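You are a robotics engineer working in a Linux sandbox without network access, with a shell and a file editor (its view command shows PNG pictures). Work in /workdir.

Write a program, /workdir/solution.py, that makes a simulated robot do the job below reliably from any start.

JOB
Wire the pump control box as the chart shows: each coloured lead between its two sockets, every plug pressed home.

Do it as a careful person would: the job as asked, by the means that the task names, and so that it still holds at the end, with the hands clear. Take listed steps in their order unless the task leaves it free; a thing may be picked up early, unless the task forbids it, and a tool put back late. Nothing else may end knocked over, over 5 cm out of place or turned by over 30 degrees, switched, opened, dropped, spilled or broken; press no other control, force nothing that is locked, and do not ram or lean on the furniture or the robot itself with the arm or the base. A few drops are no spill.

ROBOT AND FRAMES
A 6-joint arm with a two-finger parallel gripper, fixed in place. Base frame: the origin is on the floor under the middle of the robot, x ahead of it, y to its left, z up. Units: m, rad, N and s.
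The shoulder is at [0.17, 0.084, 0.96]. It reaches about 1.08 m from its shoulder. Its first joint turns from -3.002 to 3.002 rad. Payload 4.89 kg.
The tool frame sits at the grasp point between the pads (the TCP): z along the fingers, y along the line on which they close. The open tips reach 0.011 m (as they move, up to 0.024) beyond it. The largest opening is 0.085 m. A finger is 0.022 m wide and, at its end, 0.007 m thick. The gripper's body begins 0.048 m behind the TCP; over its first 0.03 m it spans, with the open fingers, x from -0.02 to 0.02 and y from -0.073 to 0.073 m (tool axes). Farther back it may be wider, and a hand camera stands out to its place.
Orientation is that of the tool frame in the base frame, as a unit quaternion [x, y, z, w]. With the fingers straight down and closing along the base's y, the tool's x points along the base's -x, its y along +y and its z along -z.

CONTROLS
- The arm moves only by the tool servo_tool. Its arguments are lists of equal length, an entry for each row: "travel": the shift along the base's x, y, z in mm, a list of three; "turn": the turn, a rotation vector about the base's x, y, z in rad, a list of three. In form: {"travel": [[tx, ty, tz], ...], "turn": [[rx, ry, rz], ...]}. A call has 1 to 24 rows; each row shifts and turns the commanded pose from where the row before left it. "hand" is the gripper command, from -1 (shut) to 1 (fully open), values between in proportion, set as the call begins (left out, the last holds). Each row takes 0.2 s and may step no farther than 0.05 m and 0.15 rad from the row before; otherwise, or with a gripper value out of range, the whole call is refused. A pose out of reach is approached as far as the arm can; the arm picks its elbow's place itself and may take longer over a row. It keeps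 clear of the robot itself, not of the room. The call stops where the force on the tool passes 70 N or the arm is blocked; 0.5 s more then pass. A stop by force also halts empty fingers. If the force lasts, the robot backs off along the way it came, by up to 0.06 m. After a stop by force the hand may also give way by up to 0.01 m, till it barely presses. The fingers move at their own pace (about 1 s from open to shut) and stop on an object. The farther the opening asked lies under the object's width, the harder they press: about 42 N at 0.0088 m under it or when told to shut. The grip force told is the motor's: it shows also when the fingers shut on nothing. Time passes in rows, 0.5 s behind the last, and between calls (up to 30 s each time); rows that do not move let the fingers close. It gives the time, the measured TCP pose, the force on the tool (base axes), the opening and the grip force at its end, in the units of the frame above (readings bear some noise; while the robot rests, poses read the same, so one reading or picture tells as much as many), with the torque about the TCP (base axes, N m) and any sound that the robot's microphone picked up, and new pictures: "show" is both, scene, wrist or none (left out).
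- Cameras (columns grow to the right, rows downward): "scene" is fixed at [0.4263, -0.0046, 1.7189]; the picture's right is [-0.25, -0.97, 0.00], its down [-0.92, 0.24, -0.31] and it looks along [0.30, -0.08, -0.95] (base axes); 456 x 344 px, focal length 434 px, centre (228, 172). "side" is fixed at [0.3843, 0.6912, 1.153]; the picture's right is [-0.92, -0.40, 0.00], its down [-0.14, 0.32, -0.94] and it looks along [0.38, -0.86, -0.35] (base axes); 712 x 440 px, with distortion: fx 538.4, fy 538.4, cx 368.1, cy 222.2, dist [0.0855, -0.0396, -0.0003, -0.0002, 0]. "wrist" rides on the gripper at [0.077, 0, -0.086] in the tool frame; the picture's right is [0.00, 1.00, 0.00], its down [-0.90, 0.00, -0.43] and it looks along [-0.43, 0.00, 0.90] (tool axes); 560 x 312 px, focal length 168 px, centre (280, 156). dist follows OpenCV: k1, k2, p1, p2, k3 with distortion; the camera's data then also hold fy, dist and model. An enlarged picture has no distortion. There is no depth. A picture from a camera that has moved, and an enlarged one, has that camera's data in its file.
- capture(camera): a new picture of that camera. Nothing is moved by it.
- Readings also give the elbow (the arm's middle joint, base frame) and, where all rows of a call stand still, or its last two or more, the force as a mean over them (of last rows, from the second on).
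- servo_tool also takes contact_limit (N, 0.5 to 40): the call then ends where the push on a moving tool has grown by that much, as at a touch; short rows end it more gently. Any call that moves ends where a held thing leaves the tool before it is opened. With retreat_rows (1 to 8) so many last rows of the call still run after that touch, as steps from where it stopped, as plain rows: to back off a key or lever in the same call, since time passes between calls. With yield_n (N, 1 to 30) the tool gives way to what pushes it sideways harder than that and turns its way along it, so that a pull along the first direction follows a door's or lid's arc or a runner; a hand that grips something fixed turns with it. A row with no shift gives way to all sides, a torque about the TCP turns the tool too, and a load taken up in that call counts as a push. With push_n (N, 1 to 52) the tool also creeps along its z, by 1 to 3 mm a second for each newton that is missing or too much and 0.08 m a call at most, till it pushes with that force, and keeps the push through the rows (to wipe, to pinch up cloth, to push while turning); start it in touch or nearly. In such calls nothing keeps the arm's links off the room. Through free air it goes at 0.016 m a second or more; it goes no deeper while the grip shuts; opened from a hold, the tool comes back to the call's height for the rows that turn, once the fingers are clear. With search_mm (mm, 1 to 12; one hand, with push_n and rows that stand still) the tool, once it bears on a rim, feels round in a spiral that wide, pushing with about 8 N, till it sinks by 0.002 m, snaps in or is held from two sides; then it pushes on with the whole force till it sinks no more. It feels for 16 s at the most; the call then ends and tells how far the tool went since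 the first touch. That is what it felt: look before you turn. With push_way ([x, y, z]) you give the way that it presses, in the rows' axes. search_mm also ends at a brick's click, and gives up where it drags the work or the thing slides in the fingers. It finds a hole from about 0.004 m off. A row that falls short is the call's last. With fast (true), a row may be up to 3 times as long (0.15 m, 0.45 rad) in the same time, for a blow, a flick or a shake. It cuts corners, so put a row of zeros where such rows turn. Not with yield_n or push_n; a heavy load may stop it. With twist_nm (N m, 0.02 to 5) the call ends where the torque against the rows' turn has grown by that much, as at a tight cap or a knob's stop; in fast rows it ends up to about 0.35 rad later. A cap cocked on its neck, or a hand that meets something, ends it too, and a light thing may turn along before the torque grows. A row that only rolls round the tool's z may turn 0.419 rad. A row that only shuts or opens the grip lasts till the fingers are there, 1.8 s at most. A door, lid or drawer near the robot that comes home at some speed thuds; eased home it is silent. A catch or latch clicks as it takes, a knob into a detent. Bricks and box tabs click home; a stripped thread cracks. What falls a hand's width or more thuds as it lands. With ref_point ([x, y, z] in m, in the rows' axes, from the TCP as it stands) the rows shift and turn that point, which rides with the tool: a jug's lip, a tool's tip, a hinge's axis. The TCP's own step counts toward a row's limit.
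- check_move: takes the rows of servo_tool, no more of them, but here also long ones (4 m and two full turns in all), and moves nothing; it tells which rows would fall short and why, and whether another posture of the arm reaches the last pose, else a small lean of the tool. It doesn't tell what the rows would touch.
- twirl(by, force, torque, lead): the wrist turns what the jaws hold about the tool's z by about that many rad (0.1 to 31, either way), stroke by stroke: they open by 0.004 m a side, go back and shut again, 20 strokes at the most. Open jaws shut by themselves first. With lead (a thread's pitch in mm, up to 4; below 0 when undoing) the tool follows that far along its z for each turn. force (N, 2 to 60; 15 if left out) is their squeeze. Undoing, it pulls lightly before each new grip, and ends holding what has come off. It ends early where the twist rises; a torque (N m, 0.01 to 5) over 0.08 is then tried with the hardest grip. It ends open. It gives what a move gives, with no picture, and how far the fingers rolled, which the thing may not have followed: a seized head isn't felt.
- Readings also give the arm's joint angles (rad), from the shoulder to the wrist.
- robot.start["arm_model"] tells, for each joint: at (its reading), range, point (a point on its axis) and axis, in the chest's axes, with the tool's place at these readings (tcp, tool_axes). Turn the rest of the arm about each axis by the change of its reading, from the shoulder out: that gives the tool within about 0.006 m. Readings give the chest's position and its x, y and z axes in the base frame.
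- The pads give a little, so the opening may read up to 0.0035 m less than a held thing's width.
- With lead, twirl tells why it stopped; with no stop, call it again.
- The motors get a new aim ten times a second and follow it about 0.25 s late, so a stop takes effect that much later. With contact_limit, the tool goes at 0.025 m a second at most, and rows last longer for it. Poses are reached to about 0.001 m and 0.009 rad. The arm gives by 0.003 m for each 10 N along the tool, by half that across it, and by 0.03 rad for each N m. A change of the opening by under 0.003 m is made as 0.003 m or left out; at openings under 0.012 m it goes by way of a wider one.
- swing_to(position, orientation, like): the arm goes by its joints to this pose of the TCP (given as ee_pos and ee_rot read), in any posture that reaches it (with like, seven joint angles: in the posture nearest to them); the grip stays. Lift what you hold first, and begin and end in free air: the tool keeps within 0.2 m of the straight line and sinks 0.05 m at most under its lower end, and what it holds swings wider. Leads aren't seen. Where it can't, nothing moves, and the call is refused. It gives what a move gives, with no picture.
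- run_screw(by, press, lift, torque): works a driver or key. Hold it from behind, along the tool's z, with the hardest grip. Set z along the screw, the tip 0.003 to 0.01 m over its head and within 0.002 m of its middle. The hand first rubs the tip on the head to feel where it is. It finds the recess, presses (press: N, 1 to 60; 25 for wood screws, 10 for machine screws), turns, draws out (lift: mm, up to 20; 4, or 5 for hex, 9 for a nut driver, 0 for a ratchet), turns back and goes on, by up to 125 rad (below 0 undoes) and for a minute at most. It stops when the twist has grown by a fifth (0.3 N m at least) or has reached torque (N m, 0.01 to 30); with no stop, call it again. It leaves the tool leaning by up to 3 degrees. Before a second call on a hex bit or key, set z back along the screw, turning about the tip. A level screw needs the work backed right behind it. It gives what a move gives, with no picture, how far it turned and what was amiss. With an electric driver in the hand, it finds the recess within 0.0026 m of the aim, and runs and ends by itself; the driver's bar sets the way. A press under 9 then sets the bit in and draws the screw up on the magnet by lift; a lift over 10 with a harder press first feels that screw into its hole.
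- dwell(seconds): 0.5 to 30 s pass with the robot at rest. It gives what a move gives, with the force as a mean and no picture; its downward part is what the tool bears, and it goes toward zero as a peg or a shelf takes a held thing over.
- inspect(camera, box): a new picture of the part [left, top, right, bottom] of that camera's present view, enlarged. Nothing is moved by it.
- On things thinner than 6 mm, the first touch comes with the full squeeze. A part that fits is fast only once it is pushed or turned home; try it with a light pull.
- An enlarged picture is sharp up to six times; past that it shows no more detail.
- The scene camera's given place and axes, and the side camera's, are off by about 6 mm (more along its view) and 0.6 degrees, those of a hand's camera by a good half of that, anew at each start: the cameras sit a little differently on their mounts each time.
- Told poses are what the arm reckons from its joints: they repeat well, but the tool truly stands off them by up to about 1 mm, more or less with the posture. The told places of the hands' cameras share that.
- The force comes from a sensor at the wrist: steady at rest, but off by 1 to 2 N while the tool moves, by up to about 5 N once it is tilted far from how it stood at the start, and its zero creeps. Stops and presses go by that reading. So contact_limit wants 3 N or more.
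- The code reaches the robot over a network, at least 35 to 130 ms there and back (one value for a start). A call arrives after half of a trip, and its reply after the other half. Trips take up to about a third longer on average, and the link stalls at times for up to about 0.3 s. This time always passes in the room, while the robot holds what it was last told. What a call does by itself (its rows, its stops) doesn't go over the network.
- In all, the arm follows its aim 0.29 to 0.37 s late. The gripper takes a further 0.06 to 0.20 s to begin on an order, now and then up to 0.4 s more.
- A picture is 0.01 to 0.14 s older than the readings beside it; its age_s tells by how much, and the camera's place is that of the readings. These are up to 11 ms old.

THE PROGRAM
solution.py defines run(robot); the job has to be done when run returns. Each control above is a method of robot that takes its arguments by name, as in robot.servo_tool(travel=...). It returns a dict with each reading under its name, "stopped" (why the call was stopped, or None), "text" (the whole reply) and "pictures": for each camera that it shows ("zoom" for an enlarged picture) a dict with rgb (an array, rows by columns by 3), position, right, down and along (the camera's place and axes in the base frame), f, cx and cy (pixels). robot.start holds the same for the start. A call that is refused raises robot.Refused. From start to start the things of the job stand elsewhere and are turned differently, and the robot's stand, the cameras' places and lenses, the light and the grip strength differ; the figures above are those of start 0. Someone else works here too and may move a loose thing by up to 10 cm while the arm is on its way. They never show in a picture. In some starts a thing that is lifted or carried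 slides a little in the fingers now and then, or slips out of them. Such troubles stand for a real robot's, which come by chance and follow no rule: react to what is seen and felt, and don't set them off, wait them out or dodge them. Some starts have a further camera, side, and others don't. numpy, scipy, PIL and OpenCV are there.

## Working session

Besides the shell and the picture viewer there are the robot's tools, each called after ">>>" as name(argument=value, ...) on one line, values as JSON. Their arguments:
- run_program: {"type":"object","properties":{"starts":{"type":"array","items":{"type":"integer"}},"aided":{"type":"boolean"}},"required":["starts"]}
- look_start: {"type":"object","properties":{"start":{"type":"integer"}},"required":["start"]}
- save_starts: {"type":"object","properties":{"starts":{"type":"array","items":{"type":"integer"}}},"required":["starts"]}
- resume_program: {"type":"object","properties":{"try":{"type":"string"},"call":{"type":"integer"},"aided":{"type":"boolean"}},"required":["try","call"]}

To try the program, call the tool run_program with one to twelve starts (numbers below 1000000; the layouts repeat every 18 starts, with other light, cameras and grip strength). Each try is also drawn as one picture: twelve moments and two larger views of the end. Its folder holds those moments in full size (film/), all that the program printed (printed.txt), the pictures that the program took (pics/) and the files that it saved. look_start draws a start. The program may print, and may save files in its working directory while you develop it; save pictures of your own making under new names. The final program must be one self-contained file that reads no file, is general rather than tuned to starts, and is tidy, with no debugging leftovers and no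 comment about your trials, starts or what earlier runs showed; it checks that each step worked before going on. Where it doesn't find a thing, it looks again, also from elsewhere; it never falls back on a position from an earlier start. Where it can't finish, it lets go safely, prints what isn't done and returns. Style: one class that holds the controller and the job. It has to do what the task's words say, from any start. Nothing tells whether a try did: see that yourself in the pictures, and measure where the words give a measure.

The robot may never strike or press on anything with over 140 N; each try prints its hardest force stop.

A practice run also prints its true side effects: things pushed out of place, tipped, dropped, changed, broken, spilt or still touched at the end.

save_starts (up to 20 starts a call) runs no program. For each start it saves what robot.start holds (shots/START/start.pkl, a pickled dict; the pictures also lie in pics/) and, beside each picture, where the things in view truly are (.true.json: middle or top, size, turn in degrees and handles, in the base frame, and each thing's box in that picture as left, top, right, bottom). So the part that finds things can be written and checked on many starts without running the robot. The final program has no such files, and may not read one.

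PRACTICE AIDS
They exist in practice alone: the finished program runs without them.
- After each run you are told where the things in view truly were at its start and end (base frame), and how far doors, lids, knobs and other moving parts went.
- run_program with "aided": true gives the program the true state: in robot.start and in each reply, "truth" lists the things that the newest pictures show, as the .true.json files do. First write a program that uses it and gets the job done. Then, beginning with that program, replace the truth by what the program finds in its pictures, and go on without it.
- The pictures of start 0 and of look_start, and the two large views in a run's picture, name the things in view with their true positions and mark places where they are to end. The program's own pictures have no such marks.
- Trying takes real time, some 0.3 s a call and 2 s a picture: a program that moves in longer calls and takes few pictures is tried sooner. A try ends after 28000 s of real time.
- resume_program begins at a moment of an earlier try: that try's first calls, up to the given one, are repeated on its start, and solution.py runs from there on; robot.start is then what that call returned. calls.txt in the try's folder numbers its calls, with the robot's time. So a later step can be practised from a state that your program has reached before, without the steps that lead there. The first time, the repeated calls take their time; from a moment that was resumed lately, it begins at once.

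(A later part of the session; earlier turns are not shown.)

```bash
cd /workdir; sed -n 1,420p dev/job.py
```

```text
"""Wires the pump control box as its chart shows, guided by the wrist camera and by touch."""
from collections import namedtuple
from itertools import product
from statistics import median_low

import cv2
import numpy as np
from scipy.optimize import least_squares
from scipy.spatial.transform import Rotation

UP = np.array([0.0, 0.0, 1.0])

# The box, in mm from the middle of its socket tops: towards its back, towards its left.
SOCKETS = {
    "mains L": (51, 116), "mains N": (-5, 116), "mains E": (-61, 116),
    "switch IN": (53, 62), "switch OUT": (53, 24), "overload IN": (53, -24), "overload OUT": (53, -62),
    "motor COM": (58, -116), "motor START": (16, -116), "motor MAIN": (-26, -116), "motor E": (-68, -116),
    "capacitor A": (-27, 46), "capacitor B": (-27, 0), "capacitor C": (-27, -46)}
NAMES = list(SOCKETS)
LAYOUT = np.array([(*place, 0) for place in SOCKETS.values()]) / 1000
# Its solid parts as front, back, right, left and top: five socket blocks, then walls, glands and feet.
PARTS = np.array([
    (-87, 87, 96, 136, 0), (26, 87, 4, 82, 0), (26, 87, -82, -4, 0), (-57, 8, -71, 71, 0), (-94, 90, -136, -96, 0),
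    (-113, 105, 146, 150, -8), (-113, 105, -150, -146, -8), (-113, -109, -150, 150, -8), (101, 105, -150, 150, -8),
    (23, 47, 150, 168, -10), (23, 47, -168, -150, -10), (-113, 105, -150, 150, -38),
    (-133, 125, 98, 122, -36), (-133, 125, -122, -98, -36)]) / 1000
BOX_HEIGHT = 0.042
CHART_TILT, CHART_SCALE = np.radians(60), 1.135

# A plug is told by its shoulder, where the pin leaves the body, and its axis from there to the cable.
Plug = namedtuple("Plug", "shoulder axis")
# A grasp: the side of the plug that the hand is on, and the angle in degrees from the fingers to the pin.
Grasp = namedtuple("Grasp", "plug side pitch depth radius")
PIN, BODY, RADIUS = 0.0095, 0.024, 0.0065
CABLE = 0.0022  # its radius
SPREAD = 0.042  # between the plugs of a lead at rest
LONG = 0.08  # a lead whose plug hangs lower than this reaches from a socket down to the bench
COLOURS = {
    "brown": (0.49, 0.30, 0.21), "red": (0.64, 0.18, 0.18), "orange": (0.58, 0.32, 0.10),
    "green": (0.22, 0.55, 0.23), "blue": (0.15, 0.29, 0.56), "purple": (0.32, 0.20, 0.48),
    "black": (0.333, 0.333, 0.334)}
SURE = 0.7  # a score that only a real plug reaches
BENCH_TINTS = ((0.37, 0.35, 0.28), (0.40, 0.36, 0.24), (0.47, 0.38, 0.15))

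# The hand, in tool axes.
EYE = np.array([0.077, 0, -0.086])
EYE_AXES = np.array([[0, -0.9026, -0.4305], [1, 0, 0], [0, -0.4305, 0.9026]])
PAD_CORNER = np.array([-0.011, 0, 0.024])
WIDE, AJAR, SHUT = 0.085, 0.025, 0.0
GIVE = 0.0003  # of the arm, in m for each N


def unit(v):
    v = np.asarray(v, float)
    return v / (np.linalg.norm(v, axis=-1, keepdims=True) + 1e-12)


def spin(vector):
    return Rotation.from_rotvec(vector).as_matrix()


def frame(z, x):
    z = unit(z)
    x = unit(x - z * np.dot(x, z))
    return np.column_stack([x, np.cross(z, x), z])


def project(view, points):
    d = (points - view["eye"]) @ view["axes"]
    return view["centre"] + view["f"] * d[..., :2] / np.maximum(d[..., 2:], 1e-3)


def sample(image, pixels):
    flat = pixels.reshape(-1, 2).astype(np.float32)
    grid = np.pad(flat, ((0, 256 - len(flat) % 256), (0, 0))).reshape(-1, 256, 2)
    values = cv2.remap(image, grid, None, cv2.INTER_LINEAR, borderMode=cv2.BORDER_REPLICATE)
    return values.reshape(-1, *image.shape[2:])[:len(flat)].reshape(*pixels.shape[:-1], *image.shape[2:])


def in_view(view, pixels, margin=0):
    height, width = view["rgb"].shape[:2]
    return np.all((pixels >= margin) & (pixels <= np.array([width, height]) - 1 - margin), axis=-1)


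def mounted(view, mount):
    """The view with the camera's told place corrected by a shift and a turn in its own axes."""
    eye, axes = view["told"]
    return dict(view, eye=eye + axes @ mount[:3], axes=axes @ spin(mount[3:]))


def plane_grid(origin, axes, half, step):
    a, b = (np.arange(-round(h / step), round(h / step) + 1) * step for h in np.broadcast_to(half, 2))
    return origin + a[:, None, None] * axes[:, 0] + b[None, :, None] * axes[:, 1]


def block_of_points(low, high, step):
    return np.stack(np.meshgrid(*(np.arange(a, b, step) for a, b in zip(low, high))), -1).reshape(-1, 3)


def peaks(score, threshold, size, most):
    rows, cols = np.nonzero((score >= cv2.dilate(score, np.ones((size, size)))) & (score > threshold))
    order = np.argsort(-score[rows, cols])[:most]
    return rows[order], cols[order]


def ring_score(view, grid, step):
    """How much each point of a level grid looks like the middle of a socket's brass ring."""
    pixels = project(view, grid)
    rgb = sample(view["rgb"], pixels)
    yellow = (rgb[..., :2].mean(-1) - rgb[..., 2]) / (rgb.mean(-1) + 40)
    n = round(0.008 / step)
    r = np.hypot(*np.mgrid[-n:n + 1, -n:n + 1]) * step
    ring = np.clip((0.001 - abs(r - 0.005)) / max(step, 0.0005) + 0.5, 0, 1).astype(np.float32)
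    return np.pad(cv2.matchTemplate(yellow, ring, cv2.TM_CCOEFF_NORMED), n) * in_view(view, pixels, 8)


def find_ring(view, point, reach):
    """The middle of the ring within reach of the point and level with it, or None."""
    step = 0.00025
    grid = plane_grid(point, np.eye(3), reach + 0.008, step)
    score = ring_score(view, grid, step)
    r, c = np.unravel_index(np.argmax(score), score.shape)
    if score[r, c] < 0.5 or score[r - 1:r + 2, c - 1:c + 2].min() <= 0:
        return None
    offset = [0.5 * (a - b) / (a - 2 * score[r, c] + b - 1e-9) * step
              for a, b in (score[[r - 1, r + 1], c], score[r, [c - 1, c + 1]])]
    return grid[r, c] + [*offset, 0]


def find_dots(view, origin, axes):
    """The middles of the printed dots on a sheet in the given plane."""
    grid = plane_grid(origin, axes, (0.25, 0.36), 0.001)
    pixels = project(view, grid)
    ink = np.log(sample(view["rgb"], pixels).min(-1) + 25)
    dot = np.clip(np.hypot(*np.mgrid[-13:14, -13:14]) - 7, 0, 1).astype(np.float32)
    score = np.pad(cv2.matchTemplate(ink, dot, cv2.TM_CCOEFF_NORMED), 13) * in_view(view, pixels, 5)
    return grid[peaks(score, 0.55, 15, 26)]


def match_layout(points, tolerance, scales):
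    """Pairs of socket and point for the best way to shift, turn and scale the sockets onto 2-D points."""
    z, m = points @ [1, 1j], LAYOUT[:, :2] @ [1, 1j]
    i, j = np.triu_indices(len(z), 1)
    k, n = np.nonzero(abs(m[:, None] - m) > 0.1)
    turn = (z[j] - z[i])[:, None] / (m[n] - m[k])
    shift = z[i][:, None] - turn * m[k]
    likely = (abs(turn) > scales[0]) & (abs(turn) < scales[1])
    if not likely.any():
        return []
    placed = (turn[likely][:, None] * m + shift[likely][:, None]).astype(np.complex64)
    gap = np.full(placed.shape, np.inf, np.float32)
    for point in z.astype(np.complex64):
        np.minimum(gap, abs(placed - point), out=gap)
    best = np.argmax(np.clip(1 - (gap / tolerance) ** 2, 0, 1).sum(1))
    return [(s, np.argmin(abs(z - placed[best, s]))) for s in np.nonzero(gap[best] < tolerance)[0]]


def tint_distance(rgb, reference):
    """How far white-balanced pixels are from a hue, allowing for some sheen."""
    level = rgb.mean(-1, keepdims=True)
    tint = (rgb - level) / (3 * level + 15)
    reference = np.float32(reference) - np.float32(1 / 3)
    share = np.clip(tint @ reference / (reference @ reference + 1e-9), 0.7, 1.25)
    return np.linalg.norm(tint - share[..., None] * reference, axis=-1)


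def with_colour(view, colour, white):
    """The view with a map of the colour: 0 where it is not, 1 or more where it is, NaN behind the fingers."""
    rgb = cv2.GaussianBlur(view["rgb"], (0, 0), 0.8) / np.float32(white / white.mean())
    own = tint_distance(rgb, COLOURS[colour])
    if colour == "black":
        # The darker the higher, so that a plug still stands out against a shadow; print and sheen are filtered out.
        shown = np.maximum(0, np.log(0.42 * white.mean() / (rgb.mean(-1) + 1)) / 0.37) * np.clip((0.11 - own) / 0.05, 0, 1)
        filters = (cv2.MORPH_OPEN, 0.0018), (cv2.MORPH_CLOSE, 0.005)
    else:
        others = [tint for name, tint in COLOURS.items() if name != colour] + list(BENCH_TINTS)
        shown = np.clip(0.5 + (np.min([tint_distance(rgb, tint) for tint in others], 0) - own) / 0.04, 0, 1)
        filters = (cv2.MORPH_CLOSE, 0.003),
    for how, width in filters:
        shown = cv2.morphologyEx(shown, how, np.ones([int(width * view["f"] / view["range"]) | 1] * 2))
    return dict(view, smooth=rgb, map=np.float32(np.where(view["fingers"], np.nan, shown)))


def bare_bench(views, white):
    """For each view, the pixels that lie well within the colour which fills most of them all."""
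    images = [cv2.blur(view["rgb"], (3, 3)) / np.float32(white / white.mean()) for view in views]
    bench = np.median(np.concatenate([image[::8, ::8].reshape(-1, 3) for image in images]), 0)
    for image in images:
        alike = (tint_distance(image, bench / bench.sum()) < 0.035) & (image.mean(-1) > 0.5 * bench.mean())
        yield cv2.erode(np.uint8(alike), np.ones((9, 9))) > 0


def covered(view, *solids):
    """Which pixels the convex solids, each given by its corners, cover."""
    mask = np.zeros(view["rgb"].shape[:2], np.uint8)
    for corners in solids:
        cv2.fillConvexPoly(mask, cv2.convexHull(np.int32(np.round(project(view, corners)))), 1)
    return mask > 0


def finger_corners(opening):
    y = opening / 2
    tip = np.sqrt(0.057 ** 2 - (y - RADIUS) ** 2) - 0.033
    outline = ((y, tip), (y + 0.008, tip), (y + 0.022, tip - 0.025), (0.075, -0.05), (y, -0.05))
    return np.array([[(x, sign * y, z) for x in (-0.012, 0.012) for y, z in outline] for sign in (-1, 1)])


def plug_outline():
    """Points of a plug's outline: place along it, radius, angle round it and the way out of it."""
    rows = [(s, 6.28 if s < 12 else 6.42, 0, 0, 1) for s in (2.5, 5, 8, 11, 14, 17, 19.5, 21.5)]
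    rows += [(28, 3.65, 0, 0, 1), (31, 3.1, 0, 0, 1), (36, 1.9, 0, 0, 1), (23.5, 6.0, 35, 1, 0.6)]
    rows += [(0, 6.2, -angle, -1, 0.3) for angle in (35, 50, 60)]
    rows = np.array(rows + [(s, r, 180 - angle, t, -n) for s, r, angle, t, n in rows], float)
    return rows[:, 0] / 1000, rows[:, 1] / 1000, np.radians(rows[:, 2]), unit(rows[:, 3:])


OUTLINE = plug_outline()


def outline_pixels(view, shoulder, axis, offsets):
    """For many plug poses, where the outline shows when it is moved outwards by each of the offsets."""
    along, radius, angle, normal = OUTLINE
    sight = unit(shoulder + BODY / 2 * axis - view["eye"])
    side = unit(np.cross(axis, sight))
    lengthwise = np.cross(sight, side)
    rim = np.cross(axis, side)
    rim *= np.sign(np.sum(rim * lengthwise, -1, keepdims=True))
    basis = np.stack([shoulder, axis, side, rim, lengthwise], 1)
    none = np.zeros_like(along)
    edge = np.column_stack([none + 1, along, radius * np.cos(angle), radius * np.sin(angle), none])
    out = np.column_stack([none, none, normal[:, 1], none, normal[:, 0]])
    probes = np.vstack([edge + out * np.maximum(offset, -radius)[:, None] for offset in offsets])
    return project(view, probes @ basis).reshape(len(axis), len(offsets), -1, 2)


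def colour_at(view, pixels):
    return np.where(in_view(view, pixels), sample(view["map"], pixels), np.nan)


def plug_score(view, shoulder, axis, margin):
    """For many plug poses, how well the view's colour lies inside their outline and ends at it."""
    inside, outside = colour_at(view, outline_pixels(view, shoulder, axis, (-margin, margin))).swapaxes(0, 1)
    core = colour_at(view, project(view, shoulder[:, None] + axis[:, None] * np.arange(0.003, 0.03, 0.006)[:, None]))
    contrast = np.clip(inside - outside, -1, np.minimum(inside, 1))
    return 0.75 * np.nan_to_num(contrast).mean(1) + 0.25 * np.nan_to_num(np.minimum(core, 1)).mean(1)


def score_of(views, plug):
    return np.mean([plug_score(view, plug.shoulder[None], plug.axis[None], 0.0012)[0] for view in views])


def plug_edges(view, plug, reach):
    """The sharp edges near the plug's outline: which points have one, its pixel and its normal."""
    offsets = np.arange(-reach - 0.0008, reach + 0.0009, 0.0002)
    pixels = outline_pixels(view, plug.shoulder[None], plug.axis[None], offsets)[0]
    shown, rgb = colour_at(view, pixels), np.sqrt(sample(view["smooth"], pixels))
    border = np.nan_to_num(np.minimum(shown[:-8], 1) * np.clip(shown[:-8] - shown[8:], 0.15, 1))
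    weight = np.linalg.norm(rgb[5:-3] - rgb[3:-5], axis=-1) ** 3 * border
    places = np.arange(len(weight))[:, None]
    best = weight.argmax(0)
    weight = weight * (abs(places - best) <= 4)
    clean = (weight.max(0) > 0.005) & (best > 0) & (best < len(weight) - 1) & np.isfinite(shown).all(0)
    edge = np.sum(weight[..., None] * pixels[4:-4], 0) / (weight.sum(0)[:, None] + 1e-9)
    return clean, edge[clean], unit(pixels[-1] - pixels[0])[clean]


def fit_plug(views, plug, placing):
    """The plug moved so that its outline lies on the edges in the views."""
    def moved(x):
        change = x @ placing.freedom
        axis = unit(plug.axis + change[3:])
        return Plug(middle(plug) + change[:3] - BODY / 2 * axis, axis)

    def misfit(x):
        shoulder, axis = moved(x)
        errors = [np.sum((outline_pixels(view, shoulder[None], axis[None], [0])[0, 0, clean] - edge) * normal, -1)
                  * np.linalg.norm(shoulder - view["eye"]) / view["f"] / 0.0002 for view, (clean, edge, normal) in zip(views, edges)]
        return np.concatenate(errors + [x])

    x = np.zeros(len(placing.freedom))
    for reach in (0.004, 0.003, 0.002, 0.0014):
        edges = [plug_edges(view, moved(x), reach) for view in views]
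        x = least_squares(misfit, x, loss="soft_l1" if reach > 0.002 else "cauchy", max_nfev=12).x
    return moved(x)


def directions(count, lowest):
    """Directions spread evenly over the sphere, down to the given height on it."""
    k = np.arange(count)
    rise = 1 - (1 - lowest) * (k + 0.5) / count
    return np.column_stack([np.sqrt(1 - rise ** 2) * np.cos(2.39996 * k), np.sqrt(1 - rise ** 2) * np.sin(2.39996 * k), rise])


# How a plug may be placed: the axes worth trying, and its likely shifts and axis changes from there.
Placing = namedtuple("Placing", "axes freedom")
ANYHOW = Placing(directions(130, -0.6), np.diag([0.005, 0.005, 0.005, 0.3, 0.3, 0.3]))
LYING = Placing(spin(np.outer(np.arange(24) * np.pi / 12, UP))[:, :, 0], ANYHOW.freedom[[0, 1, 3, 4]])
HANGING = Placing(directions(14, 0.92), np.diag([0.03, 0.03, 0.03, 0.1, 0.1, 0.1]))
IN_SOCKET = Placing(UP[None], ANYHOW.freedom[[2]])


def middle(plug):
    return plug.shoulder + BODY / 2 * plug.axis


def tip(plug):
    return plug.shoulder - PIN * plug.axis


def distinct(found):
    """The plugs from the best scored on, each only once."""
    kept = []
    for score, plug in sorted(found, key=lambda scored: -scored[0]):
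        if all(np.linalg.norm(middle(plug) - middle(other)) > 0.011 for _, other in kept):
            kept.append((score, plug))
    return kept


def depth_in_colour(view, points):
    """How far inside the border of the view's colour each point shows."""
    inside = cv2.distanceTransform(np.uint8(view["map"] > 0.5), cv2.DIST_L2, 5)
    pixels = project(view, points)
    return in_view(view, pixels) * sample(inside, pixels) * ((points - view["eye"]) @ view["axes"][:, 2]) / view["f"]


def lead_points(views, points):
    """Those of the points that show in the colour in all the views."""
    for view in views:
        points = points[depth_in_colour(view, points) > 0.0008]
    return points


def thinned(points, step):
    return points[np.sort(np.unique(np.round(points / step), axis=0, return_index=True)[1])]


def straight_pieces(points):
    """The middle and the direction of each piece of cable that the points form."""
    for centre in thinned(points, 0.01):
        near = points[np.linalg.norm(points - centre, axis=1) < 0.01]
        if len(near) > 7:
            spread, axes = np.linalg.eigh(np.cov(near.T))
            if spread[1] < 0.0017 ** 2 and spread[2] > 0.004 ** 2:
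                yield near.mean(0), axes[:, 2]


def find_plugs(views, points, placing):
    """Scored plugs whose middles are near the points, the best first."""
    strength = 0
    for view in views:
        depth, shown = depth_in_colour(view, points), np.nan_to_num(sample(view["map"], project(view, points)))
        strength = strength + np.minimum(depth, 0.006) * np.minimum(shown, 2)
        points, strength = points[depth > 0.003], strength[depth > 0.003]
    if not len(points):
        return []
    seeds = thinned(points[np.argsort(-strength)], 0.004)[:45000 // len(placing.axes)]
    centre, axis = np.repeat(seeds, len(placing.axes), 0), np.tile(placing.axes, (len(seeds), 1))
    shoulder = centre - BODY / 2 * axis
    score = np.mean([plug_score(view, shoulder, axis, 0.0025) for view in views], 0)
    found = []
    while len(found) < 6 and score.max() > 0.3:
        i = np.argmax(score)
        plug = fit_plug(views, Plug(shoulder[i], axis[i]), placing)
        found.append((score_of(views, plug), plug))
        score[(np.linalg.norm(centre - centre[i], axis=1) < 0.013) & (axis @ axis[i] > 0)] = 0
    return distinct(found)


def hand_balls(opening):
    """Balls (x, y, z, radius in tool axes) that stand for the fingers, the gripper and its camera."""
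    y = opening / 2
    balls = [(x, y + out, z, 0) for x in (-0.011, 0, 0.011)
             for out, z in ((0, 0.0236), (0.007, 0.0236), (0, 0.016), (0.008, 0.016), (0, 0.008), (0.011, 0.008))]
    balls += [(0, y + 0.006, -0.004, 0.012), (0, y + 0.016, -0.022, 0.015), (0, 0.046, -0.045, 0.02),
              (0, 0.03, -0.068, 0.024), (-0.04, 0.004, -0.1, 0.026)]
    balls += [(x, -y, z, r) for x, y, z, r in balls]
    balls += [(0, 0, -0.066, 0.026), (0, 0, -0.1, 0.041), (0, 0, -0.14, 0.045), (0, 0, -0.19, 0.048),
              (0.083, 0, -0.098, 0.025), (0.055, 0, -0.11, 0.02)]
    return np.array(balls)


def balls_at(points, radius):
    return np.column_stack([points, np.full(len(points), radius)])


def plug_balls(plug):
    return np.array([(*(plug.shoulder + s * plug.axis), r) for s, r in
                     ((-0.007, 0.0025), (0.004, RADIUS), (0.012, RADIUS), (0.02, RADIUS), (0.03, 0.004))])


def grasp_pose(grasp):
    """The tool's pose for a grasp, with the pads' foremost corner the grasp's depth beyond the plug's axis."""
    (shoulder, axis), pitch = grasp.plug, np.radians(grasp.pitch)
    side = frame(axis, grasp.side)[:, 0]
    R = frame(-np.cos(pitch) * axis - np.sin(pitch) * side, -np.sin(pitch) * axis + np.cos(pitch) * side)
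    corner = shoulder + (0.003 + 0.022 * np.sin(pitch)) * axis - (grasp.depth + 0.022 * min(0, np.cos(pitch))) * side
    return corner - R @ PAD_CORNER, R


def partner_side(grasp, plugs):
    """To which side, along the tool's y, the lead's other plug lies."""
    return np.sign(sum((plug.shoulder - grasp.plug.shoulder) @ grasp_pose(grasp)[1][:, 1] for plug in plugs))


def way_off(side):
    """The way on which the hand comes to a plug and leaves it."""
    return unit(side + 0.4 * UP)


def upright_pose(held, point, side):
    """The tool's pose that stands the held plug's shoulder on the point, with the hand to that side."""
    R = frame(UP, side) @ frame(held.axis, -UP).T
    return point - R @ held.shoulder, R


def laid_pose(held, plug):
    """The tool's pose that lays the held plug as the given one, with the hand above it."""
    R = frame(plug.axis, UP) @ frame(held.axis, -UP).T
    return plug.shoulder - R @ held.shoulder, R
```

```bash
cd /workdir; sed -n 420,880p dev/job.py
```

```text
def twist(grasp, lean):
    """The cost of turning a standing plug about its axis between the grasp and the socket."""
    return 0.6 * (1 - grasp.side @ lean) * abs(grasp.plug.axis[2])


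def shortfall(value, wanted):
    return np.maximum(0, 1 - value / wanted)


def cheapest(options):
    """Of pairs of cost and choice, the choice that costs least; None if there is none."""
    return min(options, key=lambda option: option[0], default=(0, None))[1]


def in_hand(pose, plug):
    p, R = pose
    return Plug((plug.shoulder - p) @ R * [1, 0, 1], unit(plug.axis @ R * [1, 0, 1]))


def hold_depth(held):
    """How far the pads' foremost corner reaches beyond the held plug's axis."""
    return np.cross(held.axis, [PAD_CORNER, PAD_CORNER * [-1, 1, 1]] - held.shoulder)[:, 1].max()


def in_room(pose, held):
    p, R = pose
    return Plug(p + R @ held.shoulder, R @ held.axis)


def shifted(pose, by):
    return pose[0] + by, pose[1]


def turned(pose, by, about):
    return about + spin(by) @ (pose[0] - about), spin(by) @ pose[1]


def view_pose(point, side, elevation, distance):
    """The tool's pose from which the camera sees the point a little beyond the fingertips."""
    look, lean = np.radians([elevation, elevation + 11])
    R = frame(-np.cos(lean) * side - np.sin(lean) * UP, np.sin(lean) * side - np.cos(lean) * UP)
    return point + (np.cos(look) * side + np.sin(look) * UP) * distance - R @ EYE, R


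class Unfinished(Exception):
    """The job cannot go on."""


class BoxWiring:
    def __init__(self, robot):
        self.robot = robot
        self.state = robot.start
        self.mount = np.zeros(6)
        self.box = None
        self.chart = None
        self.white = np.ones(3)
        self.wiring = {}
        self.seated = set()
        self.latched = set()
        self.loose = {}
        self.overview = []
        self.surveys = 0
        self.held = None
        self.held_radius = RADIUS
        self.neighbours = np.zeros((0, 4))
        self.tried = []
        self.brush_cables = False
        self.measure_arm(robot.start)

    # The arm

    def measure_arm(self, start):
        model = start["arm_model"]
        point, axis = np.array(model["point"]), np.array(model["axis"])
        self.shoulder = np.array(start["chest position"]) + point[0]
        self.upper_arm, self.forearm = np.linalg.norm(np.cross(point[3:5] - point[[1, 3]], axis[1]), axis=1)
        self.wrist_offset = (point[6] - point[0]) @ axis[1]
        self.wrist_link = (point[5] - point[6]) @ axis[5]
        self.hand_length = (model["tcp"] - point[5]) @ axis[6]
        self.roll_limit = model["range"][6][1] - 0.08

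    @property
    def pose(self):
        return np.array(self.state["ee_pos"]), Rotation.from_quat(self.state["ee_rot"]).as_matrix()

    def note(self, reply):
        """Keeps a call's readings; once a plug is heard to pop out, no earlier snap counts as proof."""
        self.state = reply
        if "pop" in reply["text"]:
            self.latched.clear()

    def wrist(self, p, z):
        """For a tool's place and z: the wrist's middle, the axis of the elbow and that of the wrist link."""
        centre = p - self.hand_length * z
        x, y, _ = centre - self.shoulder
        heading = np.arctan2(y, x) - np.arcsin(min(1, self.wrist_offset / np.hypot(x, y)))
        across = np.array([-np.sin(heading), np.cos(heading), 0])
        return centre, across, unit(np.cross(across, z))

    def roll(self, pose):
        p, R = pose
        link = self.wrist(p, R[:, 2])[2]
        return np.arctan2(-link @ R[:, 1], link @ R[:, 0])

    def slack(self, pose):
        """How much farther the arm could stretch at the pose; below 0 where it cannot take it."""
        p, R = pose
        centre, across, link = self.wrist(p, R[:, 2])
        stretch = np.linalg.norm(centre + self.wrist_link * link - self.wrist_offset * across - self.shoulder)
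        if abs(self.roll(pose)) > self.roll_limit or abs(across @ R[:, 2]) > 0.94 or stretch < 0.17:
            return -1
        return self.upper_arm + self.forearm - 0.008 - stretch

    def rows(self, poses, step=0.04):
        """Poses a row apart from the present one through the given ones, without winding up the wrist."""
        rows = []
        for a, b in zip([self.pose] + poses, poses):
            rolls = np.array([self.roll(a), self.roll(b)])
            n = int(np.linalg.norm(b[0] - a[0]) / step) + 1
            while True:
                leg = [a]
                for t in np.arange(1, n + 1) / n:
                    p, z = a[0] + t * (b[0] - a[0]), unit(a[1][:, 2] + t * (b[1][:, 2] - a[1][:, 2]))
                    leg.append((p, frame(z, self.wrist(p, z)[2]) @ spin(UP * (rolls @ [1 - t, t]))))
                turn = max(np.arccos(min(1, (np.sum(u[1] * v[1]) - 1) / 2)) for u, v in zip(leg, leg[1:]))
                if turn < 0.145:
                    break
                n = max(n + 1, int(n * turn / 0.145))
            rows += leg[1:]
        return rows

    def servo(self, poses, step=0.04, **options):
        """Moves straight through the poses; tells whether the move ran to its end."""
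        rows = [self.pose] + self.rows(poses, step)
        travel = [((b[0] - a[0]) * 1000).tolist() for a, b in zip(rows, rows[1:])]
        turn = [Rotation.from_matrix(b[1] @ a[1].T).as_rotvec().tolist() for a, b in zip(rows, rows[1:])]
        for i in range(0, len(travel), 24):
            self.note(self.robot.servo_tool(travel=travel[i:i + 24], turn=turn[i:i + 24], **options))
            if self.state["stopped"]:
                return False
        return True

    def stay(self, rows=1, **options):
        self.note(self.robot.servo_tool(travel=[[0, 0, 0]] * rows, turn=[[0, 0, 0]] * rows, **options))

    def press(self, socket, force, **options):
        """Pushes straight down, unless the socket's plug has already snapped home, and listens for that."""
        if socket not in self.latched:
            self.stay(8, push_n=force, push_way=[0, 0, -1], **options)
            if "snap" in self.state["text"]:
                self.latched.add(socket)

    def ease_off(self):
        """Takes the load off a hand that has pressed down."""
        for _ in range(3):
            if self.state["wrist_force"][2] > 4:
                self.servo([shifted(self.pose, GIVE * self.state["wrist_force"][2] * UP)])

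    def grip(self, opening):
        if abs(self.state["opening"] - opening) > 0.002:
            self.stay(hand=2 * opening / WIDE - 1)

    def let_hang(self):
        """Waits for a carried lead to stop swinging."""
        self.note(self.robot.dwell(seconds=3))

    # The room

    @property
    def box_axes(self):
        return spin(UP * self.box[3])

    @property
    def front(self):
        return -self.box_axes[:, 0]

    @property
    def bench(self):
        return self.box[2] - BOX_HEIGHT

    def sockets(self, box=None):
        box = self.box if box is None else box
        return box[:3] + LAYOUT @ spin(UP * box[3]).T

    def distance_to_fixtures(self, points):
        """Each point's distance from the box and the chart; below 0 inside them."""
        u, v, z = ((points - self.box[:3]) @ self.box_axes).T[..., None]
        front, back, right, left, top = PARTS.T
        out = np.array([np.maximum(front - u, u - back), np.maximum(right - v, v - left), z - top])
        distance = (np.linalg.norm(np.maximum(out, 0), axis=0) + np.minimum(out.max(0), 0)).min(1)
        if self.chart is not None:
            origin, axes = self.chart
            _, lateral, off = ((points - origin) @ axes).T
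            out = np.array([off - 0.01, abs(lateral) - 0.222, points[:, 2] - origin[2] - 0.15])
            distance = np.minimum(distance, np.linalg.norm(np.maximum(out, 0), axis=0) + np.minimum(out.max(0), 0))
        return distance

    def standing_plugs(self):
        balls = [plug_balls(Plug(point, UP)) for point in self.sockets()[sorted(self.seated)]]
        return np.vstack(balls + [np.zeros((0, 4))])

    def arches(self):
        """Balls along the bows that the cables of the wired leads make."""
        balls = [np.zeros((0, 4))]
        for pair in self.wiring.values():
            if self.seated.issuperset(pair):
                a, b = self.sockets()[list(pair)]
                t = np.linspace(0.1, np.pi - 0.1, 21)[:, None]
                bow = a + (b - a) * (1 - np.cos(t)) / 2 + UP * (0.035 + 0.072 * np.sin(t) ** 0.6)
                balls.append(balls_at(bow, 0.004))
        return np.vstack(balls)

    def body(self, pose, opening, held=None):
        """Balls for the hand, the wrist and the held plug at a pose."""
        p, R = pose
        balls = hand_balls(opening) if held is None else np.vstack([hand_balls(2 * RADIUS), plug_balls(held)])
        centre, across, link = self.wrist(p, R[:, 2])
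        joint = centre + self.wrist_link * link
        wrist = [(*point, 0.062) for point in (centre, joint, joint - self.wrist_offset * across)]
        return np.vstack([np.column_stack([p + balls[:, :3] @ R.T, balls[:, 3]]), wrist])

    @staticmethod
    def gap(balls, others):
        if not len(others):
            return 1.0
        return (np.linalg.norm(balls[:, None, :3] - others[:, :3], axis=-1) - balls[:, 3:] - others[:, 3]).min()

    def clearance(self, balls):
        """The room between the balls and the box, the chart and the seated plugs."""
        return min((self.distance_to_fixtures(balls[:, :3]) - balls[:, 3]).min(), self.gap(balls, self.standing_plugs()))

    def within_reach(self, pose):
        """The pose drawn towards the robot till the arm reaches it with ease."""
        for _ in range(20):
            if not -1 < self.slack(pose) < 0.02:
                break
            pose = shifted(pose, 0.015 * unit((self.shoulder - pose[0]) * [1, 1, 0]))
        return pose

    def route_cost(self, route):
        rows = self.rows(route, 0.02)
        if min(self.slack(pose) for pose in rows) < -0.004:
            return np.inf
        arches, cost = self.arches(), 0.02 * len(rows)
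        for pose in rows:
            balls = self.body(pose, self.state["opening"], self.held)
            room = min(self.clearance(balls), (balls[:, 2] - balls[:, 3]).min() - self.bench)
            cost += 3 * max(0, 1 - room / 0.015) ** 2 + 0.3 * max(0, 1 - self.gap(balls, arches) / 0.015)
        return cost

    def travel(self, goal, heights=(0, 0.08, 0.14, 0.2), step=0.04):
        """Goes to the goal by the clearest of a few ways, at these heights over the sockets."""
        routes = []
        for height, out in product(heights, (0, 0.06)):
            corners = [self.within_reach((np.r_[p[:2], max(p[2], self.box[2] + height)] + out * self.front, R))
                       for p, R in (self.pose, goal)]
            routes.append(corners + [goal] if height or out else [goal])
        costs = [self.route_cost(route) for route in routes]
        return min(costs) < np.inf and self.servo(routes[np.argmin(costs)], step)

    # Looking

    def picture(self, point, half):
        """An enlarged wrist picture that reaches at least this far round the point."""
        p, R = self.pose
        lens = self.robot.start["pictures"]["wrist"]
        height, width = lens["rgb"].shape[:2]
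        d = (point - p - R @ EYE) @ R @ EYE_AXES
        size = np.clip(half * lens["f"] / d[2], height / 12, height / 2) * np.array([width / height, 1])
        centre = np.clip([lens["cx"], lens["cy"]] + lens["f"] * d[:2] / d[2], size, [width, height] - size)
        box = np.round(np.r_[centre - size, centre + size]).astype(int).tolist()
        shot = self.robot.inspect(camera="wrist", box=box)["pictures"]["zoom"]
        axes = np.column_stack([shot[name] for name in ("right", "down", "along")])
        view = {"rgb": shot["rgb"].astype(np.float32), "f": shot["f"], "range": d[2],
                "centre": np.array([shot["cx"], shot["cy"]]) - 0.5, "told": (np.array(shot["position"]), axes)}
        view = mounted(view, self.mount)
        return dict(view, fingers=covered(view, *(p + finger_corners(self.state["opening"]) @ R.T)))

    def colour_view(self, view, colour):
        return with_colour(view, colour, self.white)

    def round_from_front(self, degrees):
        return spin(UP * np.radians(degrees)) @ self.front

    def spot_box(self, view, near):
        """The box's place and turn from its rings in one picture, or None."""
        grid = plane_grid(near, np.eye(3), 0.3, 0.0008)
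        points = grid[peaks(ring_score(view, grid, 0.0008), 0.35, 15, 30)]
        pairs = match_layout(points[:, :2], 0.003, (0.7, 1.4))
        if len(pairs) < 8:
            return None
        s, k = np.array(pairs).T
        a, b = LAYOUT[s, :2] @ [1, 1j], points[k, :2] @ [1, 1j]
        yaw = np.angle(np.sum((b - b.mean()) * np.conj(a - a.mean())))
        seen = project(view, points[k])
        return least_squares(lambda box: (project(view, self.sockets(box)[s]) - seen).ravel(),
                             np.r_[points[k].mean(0), yaw]).x

    def find_box(self):
        """Looks where the fixed camera points, then round about, till the sockets are seen."""
        scene = self.robot.start["pictures"]["scene"]
        aim = scene["position"] + scene["along"] * (0.78 - scene["position"][2]) / scene["along"][2]
        towards = -unit(aim * [1, 1, 0])
        self.servo([(np.r_[self.pose[0][:2], 1.1], self.pose[1])])
        for aside, nearer, elevation in ((0, 0, 75), (0, 0, 58), (0.2, 0, 65), (-0.2, 0, 65), (0, 0.15, 65), (0, -0.15, 55)):
            point = aim + aside * np.cross(UP, towards) + nearer * towards
            self.servo([self.within_reach(view_pose(point, towards, elevation, 0.42))])
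            self.box = self.spot_box(self.picture(point, 0.19), point)
            if self.box is not None:
                return
        raise Unfinished("the control box was not found")

    def calibrate(self):
        """Fits the box's place and the camera's mount to the rings as seen from several sides."""
        views = []
        for turn, elevation in ((60, 55), (0, 42), (0, 82), (-60, 55), (-30, 45), (30, 65), (-30, 65)):
            self.travel(self.within_reach(view_pose(self.box[:3], self.round_from_front(turn), elevation, 0.25)))
            views.append(self.picture(self.box[:3], 0.1))
            if len(views) >= 4 and [self.fit_rings(views, reach) for reach in (0.012, 0.004)][1]:
                return
        raise Unfinished("the sockets could not be measured")

    def fit_rings(self, views, reach):
        sightings = []
        for view in views:
            view = mounted(view, self.mount)
            rings = {s: find_ring(view, point, reach) for s, point in enumerate(self.sockets())}
            rings = {s: ring for s, ring in rings.items() if ring is not None}
            if rings:
                sightings.append((view, list(rings), project(view, np.array(list(rings.values())))))

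        def misfit(x):
            sockets = self.sockets(x[6:])
            errors = [(project(mounted(view, x[:6]), sockets[s]) - seen).ravel() * 250 / view["f"]
                      for view, s, seen in sightings]
            return np.concatenate(errors + [x[:3] / 0.003, x[3:6] / 0.006])

        fit = least_squares(misfit, np.r_[self.mount, self.box], loss="soft_l1", x_scale=0.01)
        self.mount, self.box = fit.x[:6], fit.x[6:]
        return len(fit.fun) > 70 and np.median(abs(fit.fun)) < 0.25

    def spot_chart(self, view, near):
        """The chart's place and axes from the dots that stand for the sockets, or None."""
        for yaw in (0, -0.2, 0.2, -0.4, 0.4):
            axes = spin(UP * (self.box[3] + yaw)) @ spin([0, -CHART_TILT, 0])
            dots = find_dots(view, near, axes)
            pairs = match_layout(((dots - near) @ axes)[:, :2], 0.01, (0.8, 1.6))
            if len(pairs) < 11:
                continue
            s, k = np.array(pairs).T
            seen = project(view, dots[k])
            fit = least_squares(lambda x: (project(view, x[:3] + CHART_SCALE * LAYOUT[s] @ (spin(x[3:]) @ axes).T)
                                           - seen).ravel(), np.r_[near, 0, 0, 0], loss="soft_l1")
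            if np.median(abs(fit.fun)) < 1.5:
                return fit.x[:3], spin(fit.x[3:]) @ axes
        return None

    def read_chart(self):
        """Learns from the colours of the chart's dots which lead joins which sockets."""
        near = self.box[:3] - 0.27 * self.front + 0.08 * UP
        for turn, elevation, distance in ((0, 35, 0.5), (15, 45, 0.45), (-15, 45, 0.45), (0, 25, 0.58)):
            self.travel(view_pose(near, self.round_from_front(turn), elevation, distance))
            view = self.picture(near, 0.22)
            self.chart = self.spot_chart(view, near)
            if self.chart is None:
                continue
            origin, axes = self.chart
            image = cv2.blur(view["rgb"], (3, 3))
            margins = np.array([(u, v, 0) for u in np.linspace(-0.1, 0.1, 9) for v in (-0.19, 0.19)])
            self.white = np.median(sample(image, project(view, origin + margins @ axes.T)), 0)
            dots = sample(image, project(view, origin + CHART_SCALE * LAYOUT @ axes.T)) / self.white * 200
            nearest = np.argmin([tint_distance(dots, tint) for tint in COLOURS.values()], 0)
            wiring = {colour: tuple(np.nonzero(nearest == i)[0]) for i, colour in enumerate(COLOURS)}
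            if all(len(pair) == 2 for pair in wiring.values()):
                self.wiring = wiring
                return
        raise Unfinished("the chart could not be read")

    def over_box(self, points):
        u, v, _ = ((points - self.box[:3]) @ self.box_axes).T
        return (abs(u + 0.004) < 0.113) & (abs(v) < 0.154)

    def survey(self):
        """Looks over the bench and the box from above and notes where it is bare and where the leads' plugs lie."""
        self.grip(WIDE)
        left = self.box_axes[:, 1] * (1 if (self.pose[0] - self.box[:3]) @ self.box_axes[:, 1] > 0 else -1)
        turn, elevation = ((0, 78), (25, 68), (-25, 68))[self.surveys % 3]
        self.overview, self.surveys = [], self.surveys + 1
        for aside, shifts in ((0.3, (-0.14, 0.14)), (0, (0.04,)), (-0.3, (-0.14, 0.14))):
            point = self.box[:3] + aside * left + 0.03 * self.front - BOX_HEIGHT * UP
            self.travel(self.within_reach(view_pose(point, self.round_from_front(turn), elevation, 0.45)))
            self.overview += [self.picture(point + shift * self.front, 0.16) for shift in shifts]
        for view, bare in zip(self.overview, bare_bench(self.overview, self.white)):
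            view.update(bare=bare, leads={})
        grid = plane_grid(self.box[:3] + (RADIUS - BOX_HEIGHT) * UP, self.box_axes, (0.36, 0.6), 0.002).reshape(-1, 3)
        grid[self.over_box(grid)] += BOX_HEIGHT * UP
        grid = grid[self.distance_to_fixtures(grid) > 0.002]
        for colour in self.wiring:
            if self.is_wired(colour):
                continue
            found = []
            for view in self.overview:
                shown = self.colour_view(view, colour)
                found += find_plugs([shown], grid, LYING)
                if colour != "black":
                    view["leads"][colour] = cv2.dilate(np.uint8(shown["map"] > 0.8), np.ones((35, 35))) > 0
            self.loose[colour] = [scored for scored in distinct(found) if not self.by_seated(middle(scored[1]), 0.02)]

    def bare(self, points):
        """Which points the last survey showed as bare bench, or under a lead that has been taken since."""
        bare = np.zeros(len(points), bool)
        for view in self.overview:
            pixels = project(view, points)
            bare |= in_view(view, pixels) & (sample(np.uint8(view["bare"]), pixels) > 0)
        return bare

    def by_seated(self, points, within):
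        """Which points lie at a plug that is already home."""
        offsets = points[..., None, :] - self.sockets()[list(self.seated)]
        return np.any((np.hypot(offsets[..., 0], offsets[..., 1]) < within) & (abs(offsets[..., 2] - 0.02) < 0.025), -1)

    def has_room(self, points):
        """At which points the middle of a loose plug could be."""
        inside = (self.distance_to_fixtures(points) < 0.003) | (points[:, 2] < self.bench + 0.003)
        return ~inside & ~self.by_seated(points, 0.01)

    def settle(self, views, plug):
        """The plug fitted to the views, and laid flat on the bench if that fits about as well."""
        plug = fit_plug(views, plug, ANYHOW)
        if middle(plug)[2] < self.bench + RADIUS + 0.005 and abs(plug.axis[2]) < 0.4:
            flat = Plug(np.r_[plug.shoulder[:2], self.bench + RADIUS], unit(plug.axis * [1, 1, 0]))
            flat = fit_plug(views, flat, LYING)
            if score_of(views, flat) > score_of(views, plug) - 0.06:
                return flat
        return plug

    def look_from(self, point, turn, elevation, half):
        """A picture of the point from about that side and height, steeper where the arm has no room."""
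        for steeper, distance in ((0, 0.25), (10, 0.25), (20, 0.27), (30, 0.32)):
            pose = view_pose(point, self.round_from_front(turn), min(elevation + steeper, 79), distance)
            pose = self.within_reach(pose)
            if self.slack(pose) > 0 and self.clearance(self.body(pose, self.state["opening"])) > 0.02 and self.travel(pose):
                break
        return self.picture(point, half)

    def look_at(self, colour, point, elevations):
        """The loose plugs of the colour round the point, and the views from two sides that show them."""
        turn = 26 if (self.pose[0] - point) @ self.box_axes[:, 1] < 0 else -26
        views = [self.colour_view(self.look_from(point, sign * turn, elevation, 0.07), colour)
                 for sign, elevation in zip((1, -1), elevations)]
        points = block_of_points((-0.08, -0.08, RADIUS), (0.08, 0.08, 0.1), 0.003) + [*point[:2], self.bench]
        points = points[self.has_room(points)]
        guesses = find_plugs(views, points, ANYHOW) + find_plugs(views, points[points[:, 2] < self.bench + RADIUS + 0.001], LYING)
        plugs = [self.settle(views, plug) for score, plug in guesses if score > 0.35]
        found = distinct([(score_of(views, plug) + 0.06 * (plug.axis[2] == 0) - 0.12 * self.times_tried(middle(plug), 0.004), plug)
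                          for plug in plugs if self.has_room(middle(plug)[None]) and tip(plug)[2] > self.bench - 0.004])
        return [(score, plug) for i, (score, plug) in enumerate(found) if score > (0.8 if i else 0.45)], views

    def searches(self, colour):
```

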